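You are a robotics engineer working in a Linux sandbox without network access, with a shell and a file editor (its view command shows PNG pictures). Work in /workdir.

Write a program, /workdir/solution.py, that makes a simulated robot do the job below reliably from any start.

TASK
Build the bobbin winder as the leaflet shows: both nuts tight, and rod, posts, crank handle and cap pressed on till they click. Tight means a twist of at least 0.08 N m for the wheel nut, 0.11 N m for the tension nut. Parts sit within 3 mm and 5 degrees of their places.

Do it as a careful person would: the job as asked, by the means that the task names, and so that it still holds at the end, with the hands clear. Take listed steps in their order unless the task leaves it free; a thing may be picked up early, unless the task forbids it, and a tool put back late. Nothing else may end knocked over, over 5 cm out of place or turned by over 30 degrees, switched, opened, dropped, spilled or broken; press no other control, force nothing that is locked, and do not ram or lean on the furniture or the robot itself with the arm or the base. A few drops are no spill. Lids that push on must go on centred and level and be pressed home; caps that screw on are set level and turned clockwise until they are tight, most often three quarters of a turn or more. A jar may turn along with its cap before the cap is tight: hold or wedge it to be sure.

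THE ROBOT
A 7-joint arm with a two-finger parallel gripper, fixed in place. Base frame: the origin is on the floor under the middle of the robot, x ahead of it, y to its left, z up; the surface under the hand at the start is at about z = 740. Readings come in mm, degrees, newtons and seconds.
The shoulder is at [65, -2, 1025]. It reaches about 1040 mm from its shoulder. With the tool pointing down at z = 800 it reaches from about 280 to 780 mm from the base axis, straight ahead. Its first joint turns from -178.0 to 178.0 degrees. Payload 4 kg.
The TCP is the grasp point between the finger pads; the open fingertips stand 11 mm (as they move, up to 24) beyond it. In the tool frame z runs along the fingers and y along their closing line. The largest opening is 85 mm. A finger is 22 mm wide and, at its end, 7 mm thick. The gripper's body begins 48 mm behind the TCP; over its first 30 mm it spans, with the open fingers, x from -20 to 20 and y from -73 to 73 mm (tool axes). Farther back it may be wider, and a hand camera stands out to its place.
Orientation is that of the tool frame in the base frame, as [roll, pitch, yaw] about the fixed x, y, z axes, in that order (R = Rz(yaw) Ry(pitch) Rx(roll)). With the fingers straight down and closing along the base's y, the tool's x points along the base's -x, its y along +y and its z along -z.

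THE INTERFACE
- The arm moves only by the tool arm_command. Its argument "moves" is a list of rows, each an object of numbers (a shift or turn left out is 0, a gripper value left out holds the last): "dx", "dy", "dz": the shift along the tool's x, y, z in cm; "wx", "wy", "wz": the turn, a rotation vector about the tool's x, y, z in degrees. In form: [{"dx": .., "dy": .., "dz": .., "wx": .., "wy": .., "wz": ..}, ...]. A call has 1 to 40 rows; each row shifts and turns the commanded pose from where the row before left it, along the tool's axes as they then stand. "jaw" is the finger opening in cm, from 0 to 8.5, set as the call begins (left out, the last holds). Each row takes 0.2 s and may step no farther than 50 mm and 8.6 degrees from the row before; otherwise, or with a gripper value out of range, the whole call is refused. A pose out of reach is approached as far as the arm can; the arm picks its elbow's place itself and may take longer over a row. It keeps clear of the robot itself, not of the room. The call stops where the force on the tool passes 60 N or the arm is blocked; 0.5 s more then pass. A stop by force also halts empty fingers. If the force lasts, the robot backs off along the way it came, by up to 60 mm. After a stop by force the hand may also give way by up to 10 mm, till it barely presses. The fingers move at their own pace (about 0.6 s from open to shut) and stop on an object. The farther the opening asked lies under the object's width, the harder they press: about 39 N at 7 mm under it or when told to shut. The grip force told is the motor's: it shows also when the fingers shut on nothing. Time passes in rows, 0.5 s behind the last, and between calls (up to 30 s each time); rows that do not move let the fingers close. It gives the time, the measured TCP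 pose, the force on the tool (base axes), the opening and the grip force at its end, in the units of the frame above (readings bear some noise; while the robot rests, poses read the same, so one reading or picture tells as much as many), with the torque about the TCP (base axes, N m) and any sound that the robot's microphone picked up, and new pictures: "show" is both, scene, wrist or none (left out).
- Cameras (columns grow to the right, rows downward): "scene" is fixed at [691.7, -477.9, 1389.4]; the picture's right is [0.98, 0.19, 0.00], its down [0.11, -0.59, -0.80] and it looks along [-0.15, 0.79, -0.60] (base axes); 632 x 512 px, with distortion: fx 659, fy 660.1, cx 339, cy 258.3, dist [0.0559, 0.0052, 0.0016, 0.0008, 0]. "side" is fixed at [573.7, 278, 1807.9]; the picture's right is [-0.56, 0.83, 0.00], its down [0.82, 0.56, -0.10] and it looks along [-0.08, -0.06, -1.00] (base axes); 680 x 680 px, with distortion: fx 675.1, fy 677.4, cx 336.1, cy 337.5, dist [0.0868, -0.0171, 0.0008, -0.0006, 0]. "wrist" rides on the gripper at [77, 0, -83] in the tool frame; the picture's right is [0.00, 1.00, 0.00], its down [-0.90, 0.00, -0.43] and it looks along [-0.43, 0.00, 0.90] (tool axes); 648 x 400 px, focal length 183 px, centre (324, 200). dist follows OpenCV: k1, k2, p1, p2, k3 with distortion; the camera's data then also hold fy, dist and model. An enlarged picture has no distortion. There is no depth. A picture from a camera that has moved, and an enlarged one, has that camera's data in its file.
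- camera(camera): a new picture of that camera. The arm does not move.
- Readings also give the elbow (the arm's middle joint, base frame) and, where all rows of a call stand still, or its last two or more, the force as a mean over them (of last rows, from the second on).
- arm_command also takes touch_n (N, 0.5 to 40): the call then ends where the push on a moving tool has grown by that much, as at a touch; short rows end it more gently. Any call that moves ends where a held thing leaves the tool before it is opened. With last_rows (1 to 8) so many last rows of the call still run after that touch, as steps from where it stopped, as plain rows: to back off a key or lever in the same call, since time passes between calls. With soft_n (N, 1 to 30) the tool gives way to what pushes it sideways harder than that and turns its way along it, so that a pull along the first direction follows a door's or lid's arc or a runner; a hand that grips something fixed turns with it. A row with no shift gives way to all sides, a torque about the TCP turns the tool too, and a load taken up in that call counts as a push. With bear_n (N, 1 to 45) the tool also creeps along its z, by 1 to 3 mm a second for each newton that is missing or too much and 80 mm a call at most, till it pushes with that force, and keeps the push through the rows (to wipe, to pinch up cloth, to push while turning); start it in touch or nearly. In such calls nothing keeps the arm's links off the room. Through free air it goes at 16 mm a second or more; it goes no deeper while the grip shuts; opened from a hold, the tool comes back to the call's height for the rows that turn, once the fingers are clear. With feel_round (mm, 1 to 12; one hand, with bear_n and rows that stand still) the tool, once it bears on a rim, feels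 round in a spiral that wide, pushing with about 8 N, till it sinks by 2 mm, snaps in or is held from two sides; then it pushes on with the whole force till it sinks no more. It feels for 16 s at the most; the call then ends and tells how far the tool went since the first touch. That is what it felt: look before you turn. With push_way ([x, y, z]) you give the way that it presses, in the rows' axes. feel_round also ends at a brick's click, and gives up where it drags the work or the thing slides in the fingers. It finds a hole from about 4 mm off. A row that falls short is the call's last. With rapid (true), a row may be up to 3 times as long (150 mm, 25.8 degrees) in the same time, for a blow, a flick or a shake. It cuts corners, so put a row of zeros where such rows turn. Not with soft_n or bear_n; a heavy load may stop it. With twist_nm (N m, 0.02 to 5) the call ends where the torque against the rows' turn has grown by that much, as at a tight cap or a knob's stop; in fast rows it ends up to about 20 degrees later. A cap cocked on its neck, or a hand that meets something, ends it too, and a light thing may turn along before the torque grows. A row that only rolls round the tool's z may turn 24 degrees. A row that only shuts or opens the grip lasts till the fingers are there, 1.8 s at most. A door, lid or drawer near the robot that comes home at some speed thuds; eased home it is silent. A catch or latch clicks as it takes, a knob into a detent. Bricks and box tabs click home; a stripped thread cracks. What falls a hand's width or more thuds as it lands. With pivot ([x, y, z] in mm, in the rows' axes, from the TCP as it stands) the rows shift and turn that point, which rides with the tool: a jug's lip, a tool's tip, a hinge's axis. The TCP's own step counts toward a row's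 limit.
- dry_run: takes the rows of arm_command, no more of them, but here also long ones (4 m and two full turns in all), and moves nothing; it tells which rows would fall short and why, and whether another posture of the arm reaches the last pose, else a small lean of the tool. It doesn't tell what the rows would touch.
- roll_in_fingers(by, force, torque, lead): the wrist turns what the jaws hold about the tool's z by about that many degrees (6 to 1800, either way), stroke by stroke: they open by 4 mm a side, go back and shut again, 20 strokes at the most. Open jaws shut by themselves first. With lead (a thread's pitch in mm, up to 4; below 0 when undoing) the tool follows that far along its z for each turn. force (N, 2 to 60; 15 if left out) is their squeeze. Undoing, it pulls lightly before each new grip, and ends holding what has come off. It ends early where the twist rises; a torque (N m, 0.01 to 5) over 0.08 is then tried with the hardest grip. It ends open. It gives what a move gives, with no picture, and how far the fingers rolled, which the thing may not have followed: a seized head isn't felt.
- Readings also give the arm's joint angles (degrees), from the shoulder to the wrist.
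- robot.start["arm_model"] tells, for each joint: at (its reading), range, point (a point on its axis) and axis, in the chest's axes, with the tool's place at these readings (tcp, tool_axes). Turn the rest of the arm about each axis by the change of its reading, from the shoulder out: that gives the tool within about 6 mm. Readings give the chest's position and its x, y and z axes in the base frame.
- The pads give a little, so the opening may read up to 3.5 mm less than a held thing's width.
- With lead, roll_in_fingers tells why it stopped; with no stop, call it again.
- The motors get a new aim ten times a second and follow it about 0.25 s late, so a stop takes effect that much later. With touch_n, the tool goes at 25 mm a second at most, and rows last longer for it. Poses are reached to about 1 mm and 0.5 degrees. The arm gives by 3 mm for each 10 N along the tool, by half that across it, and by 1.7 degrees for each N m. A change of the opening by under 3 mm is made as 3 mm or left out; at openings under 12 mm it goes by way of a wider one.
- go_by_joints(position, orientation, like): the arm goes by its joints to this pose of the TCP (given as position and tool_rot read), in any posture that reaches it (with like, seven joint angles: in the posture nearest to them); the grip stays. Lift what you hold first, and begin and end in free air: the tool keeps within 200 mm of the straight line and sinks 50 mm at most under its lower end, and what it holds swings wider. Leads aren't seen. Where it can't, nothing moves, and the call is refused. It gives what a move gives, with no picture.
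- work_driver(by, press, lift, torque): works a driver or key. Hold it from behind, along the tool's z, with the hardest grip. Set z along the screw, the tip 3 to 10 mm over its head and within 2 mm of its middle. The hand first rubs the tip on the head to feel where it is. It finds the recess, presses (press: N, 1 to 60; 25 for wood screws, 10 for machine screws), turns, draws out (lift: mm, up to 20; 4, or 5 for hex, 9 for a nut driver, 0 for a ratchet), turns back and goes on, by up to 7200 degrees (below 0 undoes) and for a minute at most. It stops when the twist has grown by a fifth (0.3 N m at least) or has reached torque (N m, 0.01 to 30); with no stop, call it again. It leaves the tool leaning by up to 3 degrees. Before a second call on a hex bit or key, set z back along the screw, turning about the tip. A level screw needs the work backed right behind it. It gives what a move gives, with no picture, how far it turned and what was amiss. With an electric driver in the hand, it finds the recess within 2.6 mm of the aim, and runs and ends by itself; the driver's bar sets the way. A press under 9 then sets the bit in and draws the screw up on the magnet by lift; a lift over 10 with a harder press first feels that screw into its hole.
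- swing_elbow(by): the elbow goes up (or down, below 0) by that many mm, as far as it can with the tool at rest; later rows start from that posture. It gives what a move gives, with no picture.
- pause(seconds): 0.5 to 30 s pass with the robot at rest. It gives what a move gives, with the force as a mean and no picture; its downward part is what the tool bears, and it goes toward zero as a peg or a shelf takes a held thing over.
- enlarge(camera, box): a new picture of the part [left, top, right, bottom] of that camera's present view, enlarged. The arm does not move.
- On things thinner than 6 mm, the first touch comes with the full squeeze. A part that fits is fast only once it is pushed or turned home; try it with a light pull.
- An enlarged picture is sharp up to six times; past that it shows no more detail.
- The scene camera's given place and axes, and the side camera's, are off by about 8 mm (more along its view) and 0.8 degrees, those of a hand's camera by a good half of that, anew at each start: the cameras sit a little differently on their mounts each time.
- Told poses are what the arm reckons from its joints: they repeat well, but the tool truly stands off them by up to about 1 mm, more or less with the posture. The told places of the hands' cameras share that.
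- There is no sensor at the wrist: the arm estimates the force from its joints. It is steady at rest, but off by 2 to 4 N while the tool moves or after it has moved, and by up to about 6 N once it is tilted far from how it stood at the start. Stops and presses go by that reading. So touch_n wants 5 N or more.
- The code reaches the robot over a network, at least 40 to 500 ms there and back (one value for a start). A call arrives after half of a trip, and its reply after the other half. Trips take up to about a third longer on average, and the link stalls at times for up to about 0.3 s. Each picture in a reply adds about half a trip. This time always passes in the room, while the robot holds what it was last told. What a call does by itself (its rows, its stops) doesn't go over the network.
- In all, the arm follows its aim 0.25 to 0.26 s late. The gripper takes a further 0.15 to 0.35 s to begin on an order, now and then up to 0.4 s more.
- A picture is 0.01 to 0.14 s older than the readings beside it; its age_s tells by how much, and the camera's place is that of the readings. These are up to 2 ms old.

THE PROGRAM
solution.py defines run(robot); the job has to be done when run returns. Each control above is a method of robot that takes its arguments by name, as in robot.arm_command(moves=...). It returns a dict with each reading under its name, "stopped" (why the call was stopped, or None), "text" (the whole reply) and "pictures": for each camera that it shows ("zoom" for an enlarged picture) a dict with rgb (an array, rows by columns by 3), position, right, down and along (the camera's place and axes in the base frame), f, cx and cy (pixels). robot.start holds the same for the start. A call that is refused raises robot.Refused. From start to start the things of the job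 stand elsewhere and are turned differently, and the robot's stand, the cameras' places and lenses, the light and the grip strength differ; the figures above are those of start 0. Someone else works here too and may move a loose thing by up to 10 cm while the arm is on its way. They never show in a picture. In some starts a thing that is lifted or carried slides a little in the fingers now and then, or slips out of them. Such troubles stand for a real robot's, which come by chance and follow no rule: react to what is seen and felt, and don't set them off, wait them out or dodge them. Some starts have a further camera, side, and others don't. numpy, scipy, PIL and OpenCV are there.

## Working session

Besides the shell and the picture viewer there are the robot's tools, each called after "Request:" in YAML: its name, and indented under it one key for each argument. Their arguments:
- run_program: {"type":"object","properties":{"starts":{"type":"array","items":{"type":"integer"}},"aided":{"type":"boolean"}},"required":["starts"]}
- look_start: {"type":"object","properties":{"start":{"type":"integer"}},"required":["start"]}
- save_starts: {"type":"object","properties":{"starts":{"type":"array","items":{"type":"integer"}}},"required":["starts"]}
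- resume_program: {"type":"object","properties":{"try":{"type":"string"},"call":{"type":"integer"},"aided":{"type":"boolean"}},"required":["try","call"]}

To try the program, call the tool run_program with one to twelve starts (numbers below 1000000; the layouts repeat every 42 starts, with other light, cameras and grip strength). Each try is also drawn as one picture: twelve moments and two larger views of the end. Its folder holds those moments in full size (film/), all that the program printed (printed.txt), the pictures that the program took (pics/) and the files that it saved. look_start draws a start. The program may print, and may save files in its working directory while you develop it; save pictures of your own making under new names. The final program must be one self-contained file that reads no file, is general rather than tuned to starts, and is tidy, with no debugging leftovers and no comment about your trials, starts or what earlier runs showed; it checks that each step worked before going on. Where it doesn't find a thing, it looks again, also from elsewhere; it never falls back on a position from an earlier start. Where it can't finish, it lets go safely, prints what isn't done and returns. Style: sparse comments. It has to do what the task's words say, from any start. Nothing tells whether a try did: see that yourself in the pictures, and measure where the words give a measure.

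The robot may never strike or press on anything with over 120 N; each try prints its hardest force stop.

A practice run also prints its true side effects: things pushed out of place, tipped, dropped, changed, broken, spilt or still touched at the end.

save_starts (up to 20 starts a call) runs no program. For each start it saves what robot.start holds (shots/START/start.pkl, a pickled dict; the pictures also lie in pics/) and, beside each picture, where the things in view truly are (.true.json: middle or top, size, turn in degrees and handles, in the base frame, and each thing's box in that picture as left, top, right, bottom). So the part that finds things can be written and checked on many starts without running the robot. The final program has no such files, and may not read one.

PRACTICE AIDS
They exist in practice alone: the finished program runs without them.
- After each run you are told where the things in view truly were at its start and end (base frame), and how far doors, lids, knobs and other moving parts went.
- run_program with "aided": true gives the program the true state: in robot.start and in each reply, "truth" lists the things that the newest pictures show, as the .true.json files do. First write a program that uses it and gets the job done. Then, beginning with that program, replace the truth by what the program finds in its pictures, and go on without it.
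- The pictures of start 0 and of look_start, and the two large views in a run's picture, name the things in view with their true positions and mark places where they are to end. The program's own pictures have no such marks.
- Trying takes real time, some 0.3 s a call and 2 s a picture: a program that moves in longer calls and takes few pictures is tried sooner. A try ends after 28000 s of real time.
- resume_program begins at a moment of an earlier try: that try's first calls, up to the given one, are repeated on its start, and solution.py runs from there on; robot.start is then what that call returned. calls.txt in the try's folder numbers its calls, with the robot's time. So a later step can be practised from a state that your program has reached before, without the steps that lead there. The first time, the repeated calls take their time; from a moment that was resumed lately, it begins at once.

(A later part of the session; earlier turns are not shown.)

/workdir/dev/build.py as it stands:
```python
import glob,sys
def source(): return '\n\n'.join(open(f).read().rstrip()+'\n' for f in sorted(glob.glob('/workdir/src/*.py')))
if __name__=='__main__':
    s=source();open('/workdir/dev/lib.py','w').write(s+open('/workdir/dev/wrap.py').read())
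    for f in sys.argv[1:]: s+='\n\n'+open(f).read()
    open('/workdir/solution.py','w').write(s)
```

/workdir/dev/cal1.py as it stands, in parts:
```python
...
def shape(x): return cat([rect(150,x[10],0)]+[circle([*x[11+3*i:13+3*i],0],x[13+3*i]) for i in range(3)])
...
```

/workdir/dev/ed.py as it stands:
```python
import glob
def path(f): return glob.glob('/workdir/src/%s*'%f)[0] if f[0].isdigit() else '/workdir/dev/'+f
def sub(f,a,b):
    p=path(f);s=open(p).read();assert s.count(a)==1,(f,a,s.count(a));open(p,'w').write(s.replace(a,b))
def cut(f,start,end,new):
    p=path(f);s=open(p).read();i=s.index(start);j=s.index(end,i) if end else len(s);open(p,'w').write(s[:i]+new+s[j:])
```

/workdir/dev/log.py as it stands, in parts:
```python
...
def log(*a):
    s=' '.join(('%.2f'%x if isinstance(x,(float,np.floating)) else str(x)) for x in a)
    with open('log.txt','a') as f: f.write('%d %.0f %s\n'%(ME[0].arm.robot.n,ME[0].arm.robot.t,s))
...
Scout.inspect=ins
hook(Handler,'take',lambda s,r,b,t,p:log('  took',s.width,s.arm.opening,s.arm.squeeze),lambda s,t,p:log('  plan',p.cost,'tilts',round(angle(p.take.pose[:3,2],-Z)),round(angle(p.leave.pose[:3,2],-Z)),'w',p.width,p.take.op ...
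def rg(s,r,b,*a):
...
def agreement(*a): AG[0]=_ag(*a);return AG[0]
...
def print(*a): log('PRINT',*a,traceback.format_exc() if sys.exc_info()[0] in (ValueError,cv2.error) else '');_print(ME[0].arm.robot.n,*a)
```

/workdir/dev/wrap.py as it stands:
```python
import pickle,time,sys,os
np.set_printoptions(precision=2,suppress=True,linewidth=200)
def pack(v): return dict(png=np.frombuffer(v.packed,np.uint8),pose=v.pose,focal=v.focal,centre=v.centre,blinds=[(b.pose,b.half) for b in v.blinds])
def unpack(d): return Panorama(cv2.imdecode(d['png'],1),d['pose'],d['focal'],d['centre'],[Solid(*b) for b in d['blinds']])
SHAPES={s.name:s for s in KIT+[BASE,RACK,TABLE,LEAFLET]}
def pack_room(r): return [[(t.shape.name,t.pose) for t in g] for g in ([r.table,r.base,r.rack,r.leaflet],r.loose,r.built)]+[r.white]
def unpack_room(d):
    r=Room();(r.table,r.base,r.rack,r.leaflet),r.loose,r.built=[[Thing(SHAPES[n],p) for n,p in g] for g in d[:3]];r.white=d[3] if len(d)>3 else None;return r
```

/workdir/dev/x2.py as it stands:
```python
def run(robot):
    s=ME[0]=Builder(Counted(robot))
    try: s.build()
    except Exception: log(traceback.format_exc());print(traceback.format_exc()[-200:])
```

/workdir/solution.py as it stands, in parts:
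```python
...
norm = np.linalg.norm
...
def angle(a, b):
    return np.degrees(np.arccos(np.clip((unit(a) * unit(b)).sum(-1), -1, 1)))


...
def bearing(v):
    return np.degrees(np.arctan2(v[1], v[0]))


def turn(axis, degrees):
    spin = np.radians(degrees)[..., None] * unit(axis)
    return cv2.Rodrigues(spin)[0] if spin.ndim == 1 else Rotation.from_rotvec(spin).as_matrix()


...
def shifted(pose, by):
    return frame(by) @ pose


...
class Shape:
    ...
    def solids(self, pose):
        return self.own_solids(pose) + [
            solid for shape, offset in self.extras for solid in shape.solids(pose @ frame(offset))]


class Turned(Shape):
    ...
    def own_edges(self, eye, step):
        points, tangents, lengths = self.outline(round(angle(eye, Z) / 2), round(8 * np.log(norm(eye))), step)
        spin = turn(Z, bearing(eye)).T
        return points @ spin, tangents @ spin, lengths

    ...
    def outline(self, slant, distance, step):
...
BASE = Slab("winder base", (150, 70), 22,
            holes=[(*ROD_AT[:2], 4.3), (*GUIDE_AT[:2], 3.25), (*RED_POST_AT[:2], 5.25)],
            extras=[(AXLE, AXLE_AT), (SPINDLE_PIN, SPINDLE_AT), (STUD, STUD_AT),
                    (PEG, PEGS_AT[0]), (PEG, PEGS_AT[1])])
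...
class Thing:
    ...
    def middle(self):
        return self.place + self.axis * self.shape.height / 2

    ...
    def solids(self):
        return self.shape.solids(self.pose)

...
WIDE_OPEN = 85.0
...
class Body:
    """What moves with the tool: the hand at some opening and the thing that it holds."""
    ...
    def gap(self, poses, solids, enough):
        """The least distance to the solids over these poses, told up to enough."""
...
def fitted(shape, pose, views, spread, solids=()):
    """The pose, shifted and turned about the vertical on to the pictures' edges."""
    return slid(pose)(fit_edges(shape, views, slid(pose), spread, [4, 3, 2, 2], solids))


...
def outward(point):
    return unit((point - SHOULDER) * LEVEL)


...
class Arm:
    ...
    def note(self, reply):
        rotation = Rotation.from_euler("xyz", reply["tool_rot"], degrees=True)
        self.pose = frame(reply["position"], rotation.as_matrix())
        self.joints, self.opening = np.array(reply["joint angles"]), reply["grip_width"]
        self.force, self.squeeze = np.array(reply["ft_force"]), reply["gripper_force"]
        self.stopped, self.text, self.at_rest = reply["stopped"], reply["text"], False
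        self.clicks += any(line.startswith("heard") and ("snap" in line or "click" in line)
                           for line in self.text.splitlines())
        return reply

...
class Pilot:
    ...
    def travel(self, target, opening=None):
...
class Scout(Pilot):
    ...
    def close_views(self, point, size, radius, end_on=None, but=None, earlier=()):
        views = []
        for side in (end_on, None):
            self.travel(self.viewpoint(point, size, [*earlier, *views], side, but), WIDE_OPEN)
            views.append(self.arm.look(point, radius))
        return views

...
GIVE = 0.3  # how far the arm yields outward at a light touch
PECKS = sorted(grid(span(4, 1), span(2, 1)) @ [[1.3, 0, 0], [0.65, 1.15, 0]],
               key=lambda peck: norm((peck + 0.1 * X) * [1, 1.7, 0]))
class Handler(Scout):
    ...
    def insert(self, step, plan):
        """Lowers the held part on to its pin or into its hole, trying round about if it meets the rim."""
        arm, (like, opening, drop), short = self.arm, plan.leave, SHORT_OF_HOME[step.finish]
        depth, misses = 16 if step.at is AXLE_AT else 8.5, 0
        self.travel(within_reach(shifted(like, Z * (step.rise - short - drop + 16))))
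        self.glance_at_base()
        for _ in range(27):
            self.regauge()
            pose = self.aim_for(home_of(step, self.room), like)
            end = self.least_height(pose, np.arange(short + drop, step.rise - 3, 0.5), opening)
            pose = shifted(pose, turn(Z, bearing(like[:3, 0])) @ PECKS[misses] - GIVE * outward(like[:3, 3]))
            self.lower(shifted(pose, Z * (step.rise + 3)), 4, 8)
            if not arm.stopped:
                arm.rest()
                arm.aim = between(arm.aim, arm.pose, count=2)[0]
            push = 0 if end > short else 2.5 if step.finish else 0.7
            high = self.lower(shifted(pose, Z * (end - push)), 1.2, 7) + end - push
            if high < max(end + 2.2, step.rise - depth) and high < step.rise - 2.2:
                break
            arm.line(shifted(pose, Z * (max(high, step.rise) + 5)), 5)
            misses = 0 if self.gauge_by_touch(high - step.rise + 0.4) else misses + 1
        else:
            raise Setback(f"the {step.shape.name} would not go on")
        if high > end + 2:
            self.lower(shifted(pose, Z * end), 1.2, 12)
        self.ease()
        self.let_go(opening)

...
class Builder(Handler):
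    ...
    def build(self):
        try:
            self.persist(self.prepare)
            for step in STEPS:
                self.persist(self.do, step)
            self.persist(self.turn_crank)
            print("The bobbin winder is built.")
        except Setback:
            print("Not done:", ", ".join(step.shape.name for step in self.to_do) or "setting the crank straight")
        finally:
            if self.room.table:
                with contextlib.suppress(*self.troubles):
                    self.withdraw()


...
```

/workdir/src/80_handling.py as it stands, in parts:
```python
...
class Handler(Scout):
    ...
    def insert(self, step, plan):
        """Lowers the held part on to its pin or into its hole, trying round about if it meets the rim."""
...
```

```bash
cd /workdir && cat src/65_planner.py src/70_pilot.py src/75_survey.py
```

```text
# ---------------------------------------------------------------- choosing a grasp

PITCHES = [0, 12, 24, 31, 37, 45, 53, 66, 78, 90, 102, 114, 127, 135, 143, 156, 168]
SPINS = frame(rotation=turn(Z, np.arange(0, 360, 7.5)))
Grips = namedtuple("Grips", "poses costs width")  # tool poses in a part's frame, all turned alike
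Station = namedtuple("Station", "pose opening drop")
Plan = namedtuple("Plan", "cost width take leave goal")
DEAD_END = 14.0  # cost of a stopover from which a further one is needed


@functools.lru_cache(maxsize=None)
def grips_of(shape):
    """Ways to hold a part: across its axis at many pitches, and by its two ends."""
    radius, low, high = shape.grip
    line = np.linspace(low, high, 60)
    full = (line <= shape.waist[0]) | (line >= shape.waist[1])
    wider = np.array([z for r, a, b in shape.bulk if r > radius + 0.3 for z in np.linspace(a, b, 10)])
    families = []
    for pitch in {*PITCHES, *(-p for p in PITCHES), 180}:
        axes = turn(Y, pitch) @ pointing_down(0)
        across = span(12, 2)
        if 30 < abs(pitch) < 150:
            deepest = radius - 1.7 - PAD_HALF * abs(axes[0, 0])
            across = np.sign(pitch) * (np.array([-8, -5, -4, -3, -1, 0, 1, 2, 4, 7]) - deepest)
        tips = grid(across, [0], np.arange(low - 6, high + 6, np.clip((high - low) / 16, 1, 2.5)))

        def depth(heights):
            x, _, z = np.moveaxis((heights[:, None] * Z - tips[:, None]) @ axes, -1, 0)
            side = PAD_HALF - np.abs(x)
            return np.min([side, -z, z + PAD_LENGTH - 4, 0.7 * (side - z) - 1], axis=0)

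        contact = (np.clip((depth(line) - 1) / 4, 0, 1) * full).mean(1) * (high - low)
        good = (contact >= min(0.8 * (high - low), 2.2)) & (depth(wider) < -1.9).all(1)
        costs = 1.5 * np.exp(-contact / min(high - low, 8)) + 0.04 * (PAD_HALF - depth(line).max(1))
        poses = frame(tips - axes[:, 2] * tip_reach(2 * radius), axes)
        families.append(Grips(poses[good], costs[good], 2 * radius))
    if shape.height < 72:
        tips = grid(np.arange(2.2, max(5.5, min(15, shape.radius - 1))), span(7, 1.75), [shape.height / 2])
        poses = frame(tips - X * tip_reach(shape.height), np.column_stack([Y, Z, X]))
        families.append(Grips(poses, 1.2 + 0.08 * np.abs(tips[:, 1]) + 2 / tips[:, 0], shape.height))
    return [family for family in families if len(family.costs)]


def awkwardness(poses):
    """Cost of the arm's posture and the hand's tilt."""
    tilt, cant = angle(poses[..., :3, 2], -Z), np.abs(angle(poses[..., :3, 1], Z) - 90)
    return np.where((tilt < 57) & (cant < 17), 1.5 * strain(poses) + tilt / 45 + cant / 12, np.inf)


def finger_room(poses, opening, solids):
    """Least distance of the fingers from the solids, for many poses at once."""
    points = np.vstack([grid(span(11, 5.5), [0, 7], [0]), grid([-11, 11], [0, 7], [-8, -16]),
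                        grid(span(5.5, 5.5), [0], [-4, -8]), grid(span(9, 4.5), [13.5], [-5]),
                        grid([-9, 9], [13.5], [-15])]) + [0, opening / 2, tip_reach(opening)]
    points = np.vstack([points, points * [1, -1, 1]]) @ np.swapaxes(poses[:, :3, :3], 1, 2)
    points += poses[:, None, :3, 3]
    return clearance(solids, points.reshape(-1, 3), 9.0).reshape(points.shape[:2]).min(1)


class Site:
    """A pose of a part, at or a drop above which the hand is to take or leave it.

    With a skew, the shutting fingers first turn the lying part by that much."""

    def __init__(self, thing, solids, cost=0.0, drop=0.0, snug=False, skew=0):
        self.thing, self.cost, self.drop = thing, cost + drop / 6, drop
        self.plays, self.margin = ([3.5, 2.0], 0.7) if snug else ([26.0, 18.0] if skew else [11.0, 5.0], 1.3)
        lifted = shifted(thing.pose, Z * drop)
        self.pose = about(thing.middle, turn(Z, skew)) @ lifted
        self.solids = thing.shape.solids(lifted) + solids
        self.near = [s for s in self.solids if s.distance(thing.middle[None])[0] < thing.shape.reach + 30]
        self.neighbours = [s for s in self.near if s in solids]

    def spin_costs(self, grips):
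        return self.cost + awkwardness(self.pose @ SPINS @ grips.poses[grips.costs.argmin()])

    def stations(self, grips):
        """Costs by grip and way, the tool's poses, and the ways' openings."""
        spins = np.flatnonzero(np.isfinite(self.spin_costs(grips)))
        poses = self.pose @ SPINS[spins] @ grips.poses[:, None]
        flat, costs, openings = poses.reshape(-1, 4, 4), [], grips.width + np.array(self.plays)
        shuts = finger_room(flat, grips.width - 2, self.neighbours) > 0.4
        unease = np.where(shuts, self.cost + awkwardness(flat), np.inf).reshape(poses.shape[:2])
        for opening in openings:
            cost = np.full(len(flat), np.inf)
            free = finger_room(flat, opening, self.near) > self.margin + 0.15
            if free.any():
                beside = finger_room(shifted(flat[free], 3.5 * Z), opening, self.near)
                cost[free] = np.maximum(0, 5 - beside) ** 2 / 8
            costs.append(cost.reshape(poses.shape[:2]) + unease)
        return np.hstack(costs), np.hstack([poses, poses]), openings.repeat(len(spins))

    def lets_in(self, pose, opening):
        way = shifted(pose, np.array([0, 12, 30])[:, None] * Z)
        return (np.isfinite(strain(way)).all()
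                and Body(opening).gap(way, self.solids, self.margin) >= self.margin)


def plan_move(sources, targets, limit=np.inf):
    """The cheapest grasp, if under the limit, that takes a part from a source to a target."""
    options, best, tables = [], None, {}
    for number, grips in enumerate(grips_of(sources[0].thing.shape)):
        least = {site: site.spin_costs(grips).min() for site in sources + targets}
        options += [(least[a] + least[b] + grips.costs.min(), number, grips, (a, b))
                    for a in sources for b in targets]
    for bound, number, grips, ends in sorted(options, key=lambda option: option[0]):
        if bound >= limit - 0.15:
            break
        for site in ends:
            if (site, number) not in tables:
                tables[site, number] = site.stations(grips)
        for _ in range(40):
            total = grips.costs + sum(tables[site, number][0].min(1) for site in ends)
            k, stations = total.argmin(), []
            if total[k] >= limit:
                break
            for site in ends:
                costs, poses, openings = tables[site, number]
                way = costs[k].argmin()
                if site.lets_in(poses[k, way], openings[way]):
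                    stations.append(Station(poses[k, way], openings[way], site.drop))
                else:
                    costs[poses[:, way, 2, 3] < poses[k, way, 2, 3] + 1.5, way] = np.inf
            if len(stations) == 2:
                limit, best = total[k], Plan(total[k], grips.width, *stations, ends[1].thing)
    return best


def free_spots(room, thing, count=3):
    """Bare places on the table, in easy reach and with room round them."""
    ground = room.ground(15).reshape(-1, 3)
    ground = ground[ground[:, 2] == room.table.place[2]]
    clear = np.minimum(room.table.inset(ground), clearance(room.solids(room.table, thing), ground + 8 * Z))
    stretch = np.maximum(0, np.abs(norm((ground - SHOULDER)[:, :2], axis=1) - 480) - 60)
    costs = (np.maximum(0, thing.shape.reach + 50 - clear) ** 2 / 400 + (stretch / 100) ** 2
             + norm(ground - thing.middle, axis=1) / 600)
    costs[clear < thing.shape.reach + 12] = np.inf
    spots = []
    while len(spots) < count and np.isfinite(costs).any():
        spots.append(ground[costs.argmin()])
        costs[norm(ground - spots[-1], axis=1) < 70] = np.inf
    return spots


def sources_of(thing, solids, snug=False):
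    drops = (3.5, 4.5, 6) if snug and thing.shape is DISC else (0,)
    sites = [Site(end, solids, 0, drop, snug) for drop in drops
             for end in (thing, thing.reversed())[:1 + thing.shape.either_way]]
    return sites + [Site(thing, solids, 1, skew=skew) for skew in (-24, 24) if snug and thing.lies]


def stopovers(thing, spot, solids, targets, limit):
    """Sites at a spot to put a part down at for a new grasp, with the cost of going on from there."""
    shape, sites, stances = thing.shape, [], []
    if shape not in (GUIDE, ROD, RED_POST):
        stances += [(0, 0), (180, 0)]
    if thing.lies or not shape.either_way:
        stances += [(shape.lying, yaw) for yaw in (180, 135, 225, 90, 270, 0)]
    for tilt, yaw in stances:
        laid = Thing(shape, shape.resting(spot, tilt, yaw + bearing(outward(spot))))
        onward = plan_move(sources_of(laid, solids, shape is DISC), targets, limit)
        cost = onward.cost if onward else DEAD_END
        if cost < limit:
            sites += [Site(laid, solids, cost, drop) for drop in (0, 3, 6)[:3 if tilt == 0 else 1]]
    return sites


def plan_part(room, thing, goal, most_drop, moved, snug=False):
    """The next move that brings a part to its goal, or nearer to it."""
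    solids = room.solids(thing)
    sources = sources_of(thing, solids, snug)
    targets = [Site(goal, solids, 0, drop) for drop in (0, 3, 6, 10, 16) if drop <= most_drop]
    direct, roundabout = plan_move(sources, targets), None
    if direct and (moved > 1 or direct.cost < 4.5):
        return direct
    cost = direct.cost if direct else np.inf
    for spot in free_spots(room, thing):
        staged = plan_move(sources, stopovers(thing, spot, solids, targets, cost - 1.5), cost + 1.5)
        if staged and staged.cost < DEAD_END:
            return staged
        roundabout = roundabout or staged
    return direct or roundabout or (None if snug else plan_part(room, thing, goal, most_drop, moved, True))
# ---------------------------------------------------------------- moving about

class Pilot:
    """Takes the hand, and what it holds, round everything in the room."""

    def __init__(self, robot):
        self.arm, self.room = Arm(robot), Room()
        self.held = None  # a Thing whose pose is in the tool frame

    def raised(self, pose, body, height):
        rise = self.room.table.place[2] + height - body.lowest(pose)
        return within_reach(shifted(pose, Z * max(0, rise)))

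    def travel(self, target, opening=None):
        arm, solids = self.arm, self.room.solids()
        if not self.held and self.twisted():
            self.untwist()
        now = Body(arm.opening, self.held)
        then = now if opening is None else Body(opening)
        heights = [0, 40, 70, 100, 125, 170, 230, 300]
        if norm((target - arm.aim)[:2, 3]) > 130:
            heights = heights[1 if self.held else 4:]
        for height, bow in sorted(itertools.product(heights, (0, 70, 150)), key=lambda o: o[0] + o[1] / 3):
            a, b = self.raised(arm.aim, now, height), self.raised(target, then, height)
            way = sweep(a, b, bow, 12, 3)
            if all(body.gap(way, solids, 9) >= 9 for body in {now, then}):
                break
        jaw = {} if opening is None else {"jaw": opening / 10}
        if norm(a - arm.aim) > 1:
            arm.glide(between(arm.aim, a))
        arm.glide(sweep(arm.aim, b, bow, 15 if self.held else 42), **jaw)
        if norm(b - target) > 0.2:
            arm.glide(between(arm.aim, target))

    def twisted(self):
        joints = self.arm.joints
        off = joints - posture(self.arm.aim)
        return abs(joints[2]) > 45 or abs(joints[4]) > 140 or not abs(off[4] + off[6]) < 90

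    def untwist(self):
        """Goes up and back to an easy posture."""
        arm = self.arm
        body = Body(arm.opening, self.held)
        for height in (125, 330):
            arm.line(self.raised(arm.aim, body, height))
        place = SHOULDER * LEVEL + 380 * outward(arm.aim[:3, 3]) + Z * arm.aim[2, 3]
        if not arm.go_by_joints(frame(place, leaning(place, 0, 0))):
            raise Setback("the arm could not get back to an easy posture")

    def viewpoint(self, point, size, earlier=(), end_on=None, but=None):
        """A free pose that shows the point from close by, and from elsewhere than earlier views."""
        roll, lean, distance, ahead = grid(span(150, 15), [-25, -12, 0, 12, 22, 32, 42],
                                           [38, 70, 105, 150, 210], [0, 45]).T
        turns = leaning(point, roll, lean)
        poses = frame(point + turns[..., 0] * ahead[:, None] - turns[..., 2] * (size + distance)[:, None],
                      turns)
        eyes = (poses @ LENS)[:, :3, 3]
        rolled = np.abs((posture(poses) - np.nan_to_num(posture(self.arm.aim)))[:, [4, 6]].sum(1))
        cost = strain(poses) + np.abs(lean) / 30 + distance / 110 + ahead / 200 + rolled / 400
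        for view in earlier:
            cost += np.maximum(0, 36 - angle(eyes - point, view.eye - point)) / 15
        if end_on is not None:
            cost += 5 * np.maximum(0, 0.7 - np.abs(unit(eyes - point) @ end_on))
        screens = [solid for solid in self.room.solids(but) if solid.distance(point[None])[0] > 0]
        for way in (Z, X, -X, Y, -Y):
            cost += hidden(screens, point + 6 * way, eyes)
        solids, body = self.room.solids(), Body(WIDE_OPEN)
        for k in np.argsort(cost)[:np.isfinite(cost).sum()]:
            if body.gap(poses[k], solids, 14) >= 14:
                return poses[k]
        raise Setback("no free place to look from")
# ---------------------------------------------------------------- looking about

class Scout(Pilot):
    """Finds things with the hand's camera."""

    def __init__(self, robot):
        super().__init__(robot)
        self.heights, self.phantoms = itertools.cycle([380, 310, 350, 260]), []

    def find_layout(self):
        arm = self.arm
        eye = camera_pose(arm.robot.start["pictures"]["scene"])
        centre = eye[:3, 3] + eye[:3, 2] * (TABLE_HEIGHT - eye[2, 3]) / eye[2, 2]
        high = TABLE_HEIGHT + 410
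        arm.shift(Z * (high - arm.aim[2, 3]), jaw=WIDE_OPEN / 10)
        views = []
        for aside in (0, -25, 25):
            place = SHOULDER * LEVEL + 340 * turn(Z, aside) @ outward(centre) + Z * high
            arm.go_by_joints(frame(place, leaning(place, 0, 25)))
            views.append(arm.picture())
            for roll in (-110, 110):
                arm.follow(sweep(arm.aim, frame(place, leaning(place, roll, 5))))
                views.append(arm.picture())
            self.room = rough_layout(views, find_slab(TABLE, views, centre, 760))
            if self.fit_mount(views, [5, 4, 3, 2, 2], 0.01) > 0.2:
                return
        raise Setback("the base is not to be seen")

    def fit_mount(self, views, reaches, leeway):
        """Fits the base and the camera's seat on the hand together."""
        base = self.room.base
        x = fit_edges(BASE, views, slid(base.pose), [5, 5, leeway, 2, 3, 3, 5, 0.5, 0.5, 0.5], reaches,
                      mounting=lambda x: twist(x[4:]))
        self.arm.mount = self.arm.mount @ twist(x[4:])
        base.pose = max((slid(base.pose)(x), slid(base.pose)(x) @ HALF_TURN),
                        key=lambda pose: agreement(BASE, pose, views))
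        return agreement(BASE, base.pose, views)

    def base_views(self):
        arm, room, wide, close = self.arm, self.room, [], []
        for roll, height, lean in ((125, 130, 0), (60, 210, 0), (0, 120, 20), (0, 120, -12),
                                   (-60, 120, 0), (-125, 190, 0)):
            place = room.base.place + Z * height
            poses = within_reach(shifted(frame(place, leaning(place, roll, lean)),
                                         np.arange(0, 200, 20)[:, None] * (Z / 2 - outward(place))))
            self.travel(max(poses, key=lambda pose: Body(WIDE_OPEN).gap(pose, room.solids(), 35)), WIDE_OPEN)
            wide.append(arm.picture())
            close += [arm.look(carry(room.base.pose, X * x), 80) for x in (-80, 80)]
        return wide, close

    def refit_base(self):
        room, (wide, close) = self.room, self.base_views()
        pose = room.fit_slab(room.base, [room.base.pose], wide)
        room.move_base(fitted(BASE, pose, close, [2, 2, 0.01, 1], room.solids(room.table, room.base)))

    def calibrate(self):
        arm, room, (wide, close) = self.arm, self.room, self.base_views()
        mount = arm.mount
        self.fit_mount(wide, [8, 6, 4, 3, 2], 1)
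        for view in close:
            view.pose = view.pose @ inv(mount) @ arm.mount
        self.fit_mount(close, [4, 3], 1)
        if self.fit_mount(close, [3, 2, 2], 1) < 0.25:
            raise Setback("the base does not look as the leaflet shows it")
        for slab, under in ((room.table, BASE.thickness), (room.rack, BASE.thickness - RACK.thickness)):
            slab.pose = shifted(slab.pose, Z * (room.base.place[2] - under - slab.place[2]))

    def panoramas(self, marks, count, height):
        """Sharp pictures from high up that together show each mark from several sides."""
        arm, room, offers = self.arm, self.room, []
        solids, screens, body = room.solids(), room.screens(), Body(WIDE_OPEN)
        for x, y, roll in grid(span(400, 100), np.arange(-350, 200, 100), span(120, 60)):
            eye = carry(room.table.pose, (x, y, height))
            turned = leaning(eye, roll, np.interp(norm((eye - SHOULDER)[:2]), [300, 750], [5, 25]))
            pose = within_reach(frame(eye - turned @ LENS[:3, 3], turned))
            if strain(pose) < 0.5 and body.gap(pose, solids, 40) >= 40:
                view = arm.blank(pose)
                offers.append((pose, view.shows(marks, screens) * (angle(view.eye - marks, Z) < 50)
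                               * unit(view.eye - marks)[:, 2]))
        chosen, wanted = [], np.ones(len(marks))
        while offers and len(chosen) < count:
            pose, shown = max(offers, key=lambda offer: offer[1] @ wanted)
            chosen.append((pose, shown))
            wanted *= 1 - 0.7 * shown
            offers = [o for o in offers if norm(((o[0] - pose) @ LENS)[:3, 3]) > 130]
        views = []
        for pose, shown in sorted(chosen, key=lambda offer: bearing(offer[0][:3, 3])):
            if shown.any():
                self.travel(pose, WIDE_OPEN)
                views.append(arm.panorama(marks[shown > 0]))
        return views

    def glance_at_base(self):
        room, views = self.room, [self.arm.picture()]
        solids = room.solids(room.table, room.base) + self.held.shape.solids(self.arm.pose @ self.held.pose)
        if agreement(BASE, fitted(BASE, room.base.pose, views, [1, 1, 0.03, 0.5], solids), views, solids) < 0.2:
            raise Setback("the base is not where it was")

    def missing(self):
        shapes = list(KIT)
        for thing in self.room.built + self.room.loose:
            shapes.remove(thing.shape)
        return shapes

    def survey(self):
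        """Finds every loose part anew, from other heights too if one is missing."""
        before = self.room.base.pose
        self.search(anew=True)
        if self.room.base.pose is not before:
            self.refit_base()
        for _ in range(2):
            if self.missing():
                self.search()

    def search(self, anew=False):
        room, height = self.room, next(self.heights)
        views = self.panoramas(room.ground(30).reshape(-1, 3) + 8 * Z, round(2660 / height), height)
        if anew:
            room.fit_furniture([view.shrunk(4) for view in views])
            room.loose = []
        room.loose += racked_parts(room, views, self.missing())
        small = [view.shrunk(4) for view in views]
        groups = blobs(room, small)
        room.loose += [thing for thing in find_parts(room, views, groups, self.missing(), room.white)
                       if all(norm(thing.middle - place) > 12 for place in self.phantoms)]

        def promise(spots):
            tints = colours_at(small, spots + 4 * Z) - room.white
            return min(len(spots), 150) * sum(tint_share(shape, tints) for shape in self.missing())

        groups.sort(key=promise, reverse=True)
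        if room.part(WHEEL):
            quarter = grid(range(0, 46, 2), range(0, 46, 2), [CRANK[2]])
            groups += [carry(pose, quarter) for pose in yawed(room.part(WHEEL).pose, (0, 90, 180, 270))]
        for spots in groups:
            spots = unexplained(spots, room.solids(room.table))
            if self.missing() and len(spots) >= 20 and np.ptp(spots, axis=0).max() < 170:
                with contextlib.suppress(Setback):
                    self.examine(spots)

    def examine(self, spots):
        """Looks closely for the missing parts on these spots."""
        room, wanted, centre, views = self.room, self.missing(), spots.mean(0) + 8 * Z, []
        size = max(shape.reach for shape in wanted)
        radius = norm(spots - centre, axis=1).max() + size + 15
        for _ in range(2):
            views += self.close_views(centre, 45, radius, earlier=views)
        found = [part for part in find_parts(room, views, [spots], wanted) if part.agreement > SURE]
        if not found:
            best = likeliest(guess_askew(room, shape, centre, 14 + shape.reach / 2, views)
                             for shape in set(wanted))
            found = [best] if best and best.agreement > SURE else []
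        room.loose += found

    def close_views(self, point, size, radius, end_on=None, but=None, earlier=()):
        views = []
        for side in (end_on, None):
            self.travel(self.viewpoint(point, size, [*earlier, *views], side, but), WIDE_OPEN)
            views.append(self.arm.look(point, radius))
        return views

    def patches_of(self, thing, views, radius):
        return patches(views, thing.middle, radius, (1.5, 4), self.room.solids(self.room.table, thing))

    def inspect(self, thing):
        """Looks closely at a loose part and sets its pose right."""
        shape, views, radius = thing.shape, [], thing.shape.reach + 16
        end_on = thing.axis if thing.lies and shape in (HANDLE, CAP) else None
        mistakable = shape in (HANDLE, CAP) or shape is GUIDE and thing.lies
        for _ in range(2):
            views += self.close_views(thing.middle, thing.top - thing.middle[2], radius, end_on, thing, views)
            coarse, fine = self.patches_of(thing, views, radius)
            poses = [best_pose(shape, end.swung(24, 4), coarse, level_shifts(10, 1), step=2)
                     for end in (thing, thing.reversed())[:1 + mistakable]]
            best = likeliest(refined(shape, pose, fine) for pose in poses)
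            best = best.unless_beaten(tilted(best, fine))
            if best.agreement > SURE and (end_on is None or mouth_evidence(shape, best.pose, fine) > 0.3):
                break
        if best.agreement < SURE:
            best = best.unless_beaten(guess_askew(self.room, shape, thing.middle, 16, views, thing))
        if best.agreement < LIKELY:
            self.phantoms.append(thing.middle)
            raise Setback(f"the {shape.name} is not where it was")
        thing.pose = best.pose
```

```bash
cd /workdir/dev && python3 - <<'F'
from ed import *
sub('20',"""        points, tangents, lengths = self.outline(round(angle(eye, Z) / 2), round(8 * np.log(norm(eye))), step)
""","""        slant, distance = round(angle(eye, Z) / 2), round(8 * np.log(norm(eye)))
        points, tangents, lengths = self.outline(slant, distance, step)
""")
sub('65',"""        self.plays, self.margin = ([3.5, 2.0], 0.7) if snug else ([26.0, 18.0] if skew else [11.0, 5.0], 1.3)
""","""        self.plays = [3.5, 2.0] if snug else [26.0, 18.0] if skew else [11.0, 5.0]
        self.margin = 0.7 if snug else 1.3
""")
sub('75',"""            self.travel(max(poses, key=lambda pose: Body(WIDE_OPEN).gap(pose, room.solids(), 35)), WIDE_OPEN)
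""","""            freest = max(poses, key=lambda pose: Body(WIDE_OPEN).gap(pose, room.solids(), 35))
            self.travel(freest, WIDE_OPEN)
""")
sub('75',"""        if agreement(BASE, fitted(BASE, room.base.pose, views, [1, 1, 0.03, 0.5], solids), views, solids) < 0.2:
""","""        pose = fitted(BASE, room.base.pose, views, [1, 1, 0.03, 0.5], solids)
        if agreement(BASE, pose, views, solids) < 0.2:
""")
sub('75',"""            views += self.close_views(thing.middle, thing.top - thing.middle[2], radius, end_on, thing, views)
""","""            views += self.close_views(thing.middle, size, radius, end_on, thing, views)
""")
sub('75',"""        shape, views, radius = thing.shape, [], thing.shape.reach + 16
""","""        shape, views = thing.shape, []
        size, radius = thing.top - thing.middle[2], shape.reach + 16
""")
sub('80',"""            pose = shifted(pose, turn(Z, bearing(like[:3, 0])) @ PECKS[misses] - GIVE * outward(like[:3, 3]))
""","""            aside = turn(Z, bearing(like[:3, 0])) @ PECKS[misses]
            pose = shifted(pose, aside - GIVE * outward(like[:3, 3]))
""")
sub('90',"""            print("Not done:", ", ".join(step.shape.name for step in self.to_do) or "setting the crank straight")
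""","""            left = ", ".join(step.shape.name for step in self.to_do)
            print("Not done:", left or "setting the crank straight")
""")
sub('50',"""        self.force, self.squeeze = np.array(reply["ft_force"]), reply["gripper_force"]
        self.stopped, self.text, self.at_rest = reply["stopped"], reply["text"], False
""","""        self.force, self.at_rest = np.array(reply["ft_force"]), False
        self.stopped, self.text = reply["stopped"], reply["text"]
""")
s=open('log.py').read().replace(",s.arm.opening,s.arm.squeeze)",",s.arm.opening)");open('log.py','w').write(s)
F
cd .. && awk 'length>108{print FILENAME": "FNR": "length}' src/*.py; python3 dev/build.py && python3 -m pyflakes solution.py 2>&1 | head; python3 -c "import solution; print(len(solution.PECKS))"; python3 dev/build.py dev/wrap.py dev/log.py dev/x2.py; df -h /workdir | tail -1
```

```text
python3.13: No module named pyflakes
45
/dev/vda        252G  5.8G   76G   8% /
```

```bash
cd /workdir && python3 - <<'F'
import ast,re,sys
sys.path.insert(0,'dev')
from build import source
s=source();t=ast.parse(s)
names=set()
for n in ast.walk(t):
    if isinstance(n,(ast.FunctionDef,ast.ClassDef)): names.add(n.name)
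    if isinstance(n,ast.Name) and isinstance(n.ctx,ast.Store): names.add(n.id)
    if isinstance(n,ast.Attribute) and isinstance(n.ctx,ast.Store): names.add(n.attr)
    if isinstance(n,ast.arg): names.add(n.arg)
loads={n.id for n in ast.walk(t) if isinstance(n,ast.Name) and isinstance(n.ctx,ast.Load)}|{n.attr for n in ast.walk(t) if isinstance(n,ast.Attribute) and isinstance(n.ctx,ast.Load)}
print(names-loads)
for f in ast.walk(t):
    if isinstance(f,ast.FunctionDef):
        st={n.id for n in ast.walk(f) if isinstance(n,ast.Name) and isinstance(n.ctx,ast.Store)}|{a.arg for a in f.args.args}
        ld={n.id for n in ast.walk(f) if isinstance(n,ast.Name) and isinstance(n.ctx,ast.Load)}
        u=st-ld-{'_','self'}
        if u: print(f.name,u)
F
```

```text
{'run', '_'}
```

Request:
run_program:
  starts: [19,46,53,49,52,58]
  aided: true

```text
start 19: the program ran to its end; ended at 1754 s after 891 calls; force stops 0; side effects: none; picture: runs/044_start19/film.png
truly, at the start (base frame, mm): winder base middle [446.0, 308.0, 775.0], turned -43.0 degrees; brass collar middle [193.0, 346.0, 745.0], turned 171.0 degrees; brass collar middle [486.0, 499.0, 745.0], turned -67.0 degrees; drive wheel middle [666.0, 100.0, 753.0], turned 49.0 degrees; tyred spindle middle [334.0, 185.0, 764.0], turned 83.0 degrees; tension disc middle [182.0, 470.0, 766.0], turned -46.0 degrees; tension disc middle [222.0, 428.0, 766.0], turned -46.0 degrees; tension spring middle [115.0, 441.0, 748.0], turned -148.0 degrees; spool seat middle [564.0, -15.0, 744.0], turned -76.0 degrees; large spool middle [654.0, 300.0, 769.0], turned 179.0 degrees; metal bobbin middle [176.0, 542.0, 761.0], turned -97.0 degrees; metal bobbin middle [355.0, 538.0, 761.0], turned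 10.0 degrees; metal bobbin middle [78.0, 494.0, 745.0], turned 169.0 degrees; wheel nut middle [418.0, 625.0, 746.0], turned 17.0 degrees; crank handle middle [699.0, 247.0, 748.0], turned 30.0 degrees; tension nut middle [280.0, 318.0, 746.0], turned -95.0 degrees
truly, at the end (base frame, mm): winder base middle [446.0, 308.0, 775.0], turned -43.0 degrees; brass collar middle [474.0, 294.0, 767.0], turned 62.0 degrees; brass collar middle [519.0, 252.0, 767.0], turned -123.0 degrees; drive wheel middle [519.0, 252.0, 785.0], turned -43.0 degrees; tyred spindle middle [474.0, 293.0, 796.0], turned 27.0 degrees; tension disc middle [372.0, 319.0, 777.0], turned -58.0 degrees; tension disc middle [372.0, 319.0, 772.0], turned 30.0 degrees; tension spring middle [372.0, 319.0, 788.0], turned 155.0 degrees; spool seat middle [391.0, 408.0, 773.0], turned -133.0 degrees; large spool middle [390.0, 408.0, 806.0], turned 118.0 degrees; metal bobbin middle [474.0, 350.0, 767.0], turned -155.0 degrees; metal bobbin middle [441.0, 375.0, 767.0], turned -48.0 degrees; metal bobbin middle [474.0, 293.0, 813.0], turned 113.0 degrees; wheel nut middle [519.0, 252.0, 806.0], turned -70.0 degrees; crank handle middle [547.0, 225.0, 800.0], turned -64.0 degrees; tension nut middle [372.0, 319.0, 802.0], turned -172.0 degrees
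889 The bobbin winder is built.

start 46: the program ran to its end; ended at 1877 s after 1068 calls; force stops 0; side effects: none; picture: runs/044_start46/film.png
truly, at the start (base frame, mm): winder base middle [553.0, 254.0, 775.0], turned -47.0 degrees; brass collar middle [379.0, 662.0, 745.0], turned 27.0 degrees; brass collar middle [233.0, 288.0, 745.0], turned 72.0 degrees; drive wheel middle [666.0, -5.0, 753.0], turned -109.0 degrees; tyred spindle middle [366.0, 215.0, 764.0], turned 116.0 degrees; tension disc middle [250.0, 371.0, 766.0], turned -45.0 degrees; tension disc middle [291.0, 330.0, 766.0], turned -45.0 degrees; tension spring middle [346.0, 262.0, 748.0], turned 98.0 degrees; spool seat middle [533.0, 99.0, 744.0], turned 48.0 degrees; large spool middle [910.0, 123.0, 769.0], turned 42.0 degrees; metal bobbin middle [344.0, 531.0, 761.0], turned -2.0 degrees; metal bobbin middle [163.0, 393.0, 745.0], turned -25.0 degrees; metal bobbin middle [529.0, 474.0, 745.0], turned 158.0 degrees; wheel nut middle [362.0, 331.0, 752.0], turned -162.0 degrees; crank handle middle [448.0, 204.0, 748.0], turned 44.0 degrees; tension nut middle [284.0, 560.0, 746.0], turned -113.0 degrees
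truly, at the end (base frame, mm): winder base middle [553.0, 255.0, 775.0], turned -47.0 degrees; brass collar middle [580.0, 238.0, 767.0], turned -27.0 degrees; brass collar middle [622.0, 193.0, 767.0], turned 10.0 degrees; drive wheel middle [621.0, 193.0, 785.0], turned -46.0 degrees; tyred spindle middle [580.0, 238.0, 796.0], turned 75.0 degrees; tension disc middle [481.0, 272.0, 777.0], turned -145.0 degrees; tension disc middle [480.0, 271.0, 772.0], turned -131.0 degrees; tension spring middle [480.0, 272.0, 788.0], turned 50.0 degrees; spool seat middle [506.0, 358.0, 773.0], turned -1.0 degrees; large spool middle [506.0, 358.0, 806.0], turned 15.0 degrees; metal bobbin middle [584.0, 294.0, 767.0], turned 103.0 degrees; metal bobbin middle [580.0, 237.0, 813.0], turned -101.0 degrees; metal bobbin middle [553.0, 322.0, 767.0], turned 111.0 degrees; wheel nut middle [622.0, 193.0, 806.0], turned -85.0 degrees; crank handle middle [648.0, 165.0, 800.0], turned 127.0 degrees; tension nut middle [480.0, 271.0, 802.0], turned 82.0 degrees
222 Setback: stopped in row 6: the held thing left the tool; the commanded pose is now the measured one.
1066 The bobbin winder is built.

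start 53: the program ran to its end; ended at 1873 s after 1095 calls; force stops 0; side effects: none; picture: runs/044_start53/film.png
truly, at the start (base frame, mm): winder base middle [482.0, 227.0, 775.0], turned 75.0 degrees; brass collar middle [126.0, 351.0, 745.0], turned 56.0 degrees; brass collar middle [129.0, 454.0, 745.0], turned -12.0 degrees; drive wheel middle [614.0, 35.0, 753.0], turned -159.0 degrees; tyred spindle middle [270.0, 360.0, 780.0], turned -48.0 degrees; tension disc middle [187.0, 373.0, 766.0], turned -49.0 degrees; tension disc middle [226.0, 329.0, 766.0], turned -49.0 degrees; tension spring middle [231.0, 227.0, 748.0], turned -90.0 degrees; spool seat middle [769.0, 73.0, 744.0], turned -67.0 degrees; large spool middle [756.0, 221.0, 769.0], turned -57.0 degrees; metal bobbin middle [448.0, 462.0, 745.0], turned 160.0 degrees; metal bobbin middle [150.0, 305.0, 745.0], turned -34.0 degrees; metal bobbin middle [366.0, 347.0, 745.0], turned 75.0 degrees; wheel nut middle [100.0, 400.0, 746.0], turned -97.0 degrees; crank handle middle [675.0, -84.0, 748.0], turned 172.0 degrees; tension nut middle [370.0, 446.0, 762.0], turned -154.0 degrees
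truly, at the end (base frame, mm): winder base middle [482.0, 227.0, 775.0], turned 75.0 degrees; brass collar middle [499.0, 317.0, 767.0], turned 113.0 degrees; brass collar middle [483.0, 258.0, 767.0], turned -50.0 degrees; drive wheel middle [498.0, 317.0, 785.0], turned 75.0 degrees; tyred spindle middle [482.0, 258.0, 796.0], turned 25.0 degrees; tension disc middle [507.0, 156.0, 777.0], turned -23.0 degrees; tension disc middle [507.0, 156.0, 772.0], turned -22.0 degrees; tension spring middle [507.0, 155.0, 788.0], turned -54.0 degrees; spool seat middle [419.0, 132.0, 773.0], turned 115.0 degrees; large spool middle [419.0, 132.0, 806.0], turned 34.0 degrees; metal bobbin middle [432.0, 232.0, 767.0], turned -129.0 degrees; metal bobbin middle [482.0, 258.0, 813.0], turned -23.0 degrees; metal bobbin middle [425.0, 190.0, 767.0], turned 69.0 degrees; wheel nut middle [499.0, 318.0, 806.0], turned -23.0 degrees; crank handle middle [509.0, 355.0, 800.0], turned -73.0 degrees; tension nut middle [507.0, 156.0, 802.0], turned -101.0 degrees
542 Setback: the white post is not where it was.
1093 The bobbin winder is built.

start 49: the program ran to its end; ended at 2063 s after 968 calls; force stops 0; side effects: none; picture: runs/044_start49/film.png
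truly, at the start (base frame, mm): winder base middle [463.0, 251.0, 775.0], turned -45.0 degrees; brass collar middle [117.0, 354.0, 761.0], turned 133.0 degrees; brass collar middle [317.0, 456.0, 761.0], turned -106.0 degrees; drive wheel middle [645.0, 71.0, 753.0], turned -128.0 degrees; tyred spindle middle [426.0, 426.0, 764.0], turned -72.0 degrees; tension disc middle [164.0, 350.0, 766.0], turned -40.0 degrees; tension disc middle [209.0, 313.0, 766.0], turned -40.0 degrees; tension spring middle [346.0, 202.0, 748.0], turned -81.0 degrees; spool seat middle [799.0, 138.0, 744.0], turned 161.0 degrees; large spool middle [714.0, 186.0, 769.0], turned 130.0 degrees; metal bobbin middle [462.0, 112.0, 745.0], turned 141.0 degrees; metal bobbin middle [178.0, 526.0, 752.0], turned -126.0 degrees; metal bobbin middle [488.0, 451.0, 745.0], turned -153.0 degrees; wheel nut middle [414.0, 497.0, 746.0], turned -5.0 degrees; crank handle middle [466.0, 31.0, 748.0], turned 168.0 degrees; tension nut middle [303.0, 323.0, 746.0], turned -152.0 degrees
truly, at the end (base frame, mm): winder base middle [463.0, 251.0, 775.0], turned -45.0 degrees; brass collar middle [491.0, 236.0, 767.0], turned 6.0 degrees; brass collar middle [534.0, 192.0, 767.0], turned -152.0 degrees; drive wheel middle [534.0, 192.0, 785.0], turned -45.0 degrees; tyred spindle middle [490.0, 235.0, 796.0], turned -132.0 degrees; tension disc middle [389.0, 265.0, 777.0], turned -75.0 degrees; tension disc middle [390.0, 265.0, 772.0], turned -158.0 degrees; tension spring middle [390.0, 265.0, 788.0], turned -144.0 degrees; spool seat middle [412.0, 353.0, 773.0], turned -111.0 degrees; large spool middle [412.0, 353.0, 806.0], turned 71.0 degrees; metal bobbin middle [493.0, 292.0, 767.0],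 turned 68.0 degrees; metal bobbin middle [490.0, 235.0, 813.0], turned -105.0 degrees; metal bobbin middle [460.0, 319.0, 767.0], turned 147.0 degrees; wheel nut middle [534.0, 192.0, 806.0], turned -57.0 degrees; crank handle middle [562.0, 165.0, 800.0], turned 148.0 degrees; tension nut middle [390.0, 265.0, 802.0], turned -180.0 degrees
966 The bobbin winder is built.

start 52: the program ran to its end; ended at 1759 s after 898 calls; force stops 0; side effects: none; picture: runs/044_start52/film.png
truly, at the start (base frame, mm): winder base middle [499.0, 216.0, 775.0], turned -45.0 degrees; brass collar middle [537.0, 359.0, 745.0], turned -143.0 degrees; brass collar middle [591.0, 337.0, 745.0], turned 42.0 degrees; drive wheel middle [652.0, 31.0, 753.0], turned -48.0 degrees; tyred spindle middle [451.0, 385.0, 750.0], turned -121.0 degrees; tension disc middle [215.0, 335.0, 766.0], turned -45.0 degrees; tension disc middle [256.0, 294.0, 766.0], turned -45.0 degrees; tension spring middle [221.0, 229.0, 748.0], turned 176.0 degrees; spool seat middle [501.0, -53.0, 744.0], turned -89.0 degrees; large spool middle [777.0, 109.0, 769.0], turned 173.0 degrees; metal bobbin middle [641.0, 298.0, 745.0], turned 82.0 degrees; metal bobbin middle [518.0, 393.0, 745.0], turned 157.0 degrees; metal bobbin middle [295.0, 169.0, 745.0], turned -83.0 degrees; wheel nut middle [388.0, 368.0, 746.0], turned -48.0 degrees; crank handle middle [718.0, 152.0, 748.0], turned -140.0 degrees; tension nut middle [392.0, 156.0, 746.0], turned 0.0 degrees
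truly, at the end (base frame, mm): winder base middle [499.0, 216.0, 775.0], turned -45.0 degrees; brass collar middle [526.0, 200.0, 767.0], turned 83.0 degrees; brass collar middle [569.0, 157.0, 767.0], turned -7.0 degrees; drive wheel middle [569.0, 157.0, 785.0], turned -45.0 degrees; tyred spindle middle [525.0, 200.0, 796.0], turned 120.0 degrees; tension disc middle [426.0, 230.0, 777.0], turned -83.0 degrees; tension disc middle [426.0, 230.0, 772.0], turned -143.0 degrees; tension spring middle [424.0, 230.0, 788.0], turned 92.0 degrees; spool seat middle [447.0, 318.0, 773.0], turned -161.0 degrees; large spool middle [447.0, 318.0, 806.0], turned 127.0 degrees; metal bobbin middle [528.0, 256.0, 767.0], turned -165.0 degrees; metal bobbin middle [496.0, 283.0, 767.0], turned 112.0 degrees; metal bobbin middle [526.0, 200.0, 813.0], turned -149.0 degrees; wheel nut middle [569.0, 156.0, 806.0], turned -33.0 degrees; crank handle middle [596.0, 129.0, 800.0], turned -84.0 degrees; tension nut middle [425.0, 230.0, 802.0], turned -74.0 degrees
896 The bobbin winder is built.

start 58: the program ran to its end; ended at 1765 s after 879 calls; force stops 0; side effects: none; picture: runs/044_start58/film.png
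truly, at the start (base frame, mm): winder base middle [557.0, 235.0, 775.0], turned 153.0 degrees; brass collar middle [327.0, 592.0, 745.0], turned -38.0 degrees; brass collar middle [414.0, 141.0, 745.0], turned 176.0 degrees; drive wheel middle [524.0, 12.0, 753.0], turned 137.0 degrees; tyred spindle middle [304.0, 204.0, 764.0], turned -28.0 degrees; tension disc middle [215.0, 335.0, 766.0], turned -45.0 degrees; tension disc middle [256.0, 294.0, 766.0], turned -45.0 degrees; tension spring middle [295.0, 270.0, 746.0], turned -104.0 degrees; spool seat middle [801.0, 66.0, 744.0], turned 79.0 degrees; large spool middle [680.0, 60.0, 769.0], turned 38.0 degrees; metal bobbin middle [484.0, 456.0, 745.0], turned 101.0 degrees; metal bobbin middle [388.0, 602.0, 745.0], turned 131.0 degrees; metal bobbin middle [455.0, 517.0, 745.0], turned 20.0 degrees; wheel nut middle [105.0, 347.0, 746.0], turned -17.0 degrees; crank handle middle [633.0, -89.0, 748.0], turned -98.0 degrees; tension nut middle [153.0, 432.0, 746.0], turned -10.0 degrees
truly, at the end (base frame, mm): winder base middle [557.0, 235.0, 775.0], turned 153.0 degrees; brass collar middle [527.0, 242.0, 767.0], turned 168.0 degrees; brass collar middle [472.0, 269.0, 767.0], turned 121.0 degrees; drive wheel middle [472.0, 270.0, 785.0], turned 153.0 degrees; tyred spindle middle [527.0, 241.0, 796.0], turned -78.0 degrees; tension disc middle [632.0, 244.0, 777.0], turned -148.0 degrees; tension disc middle [632.0, 245.0, 772.0], turned 153.0 degrees; tension spring middle [631.0, 244.0, 788.0], turned -140.0 degrees; spool seat middle [637.0, 154.0, 773.0], turned 96.0 degrees; large spool middle [637.0, 154.0, 806.0], turned -72.0 degrees; metal bobbin middle [581.0, 171.0, 767.0], turned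 51.0 degrees; metal bobbin middle [526.0, 241.0, 813.0], turned 76.0 degrees; metal bobbin middle [541.0, 187.0, 767.0], turned 0.0 degrees; wheel nut middle [472.0, 270.0, 806.0], turned 137.0 degrees; crank handle middle [438.0, 288.0, 800.0], turned 119.0 degrees; tension nut middle [632.0, 244.0, 802.0], turned -176.0 degrees
877 The bobbin winder is built.
```

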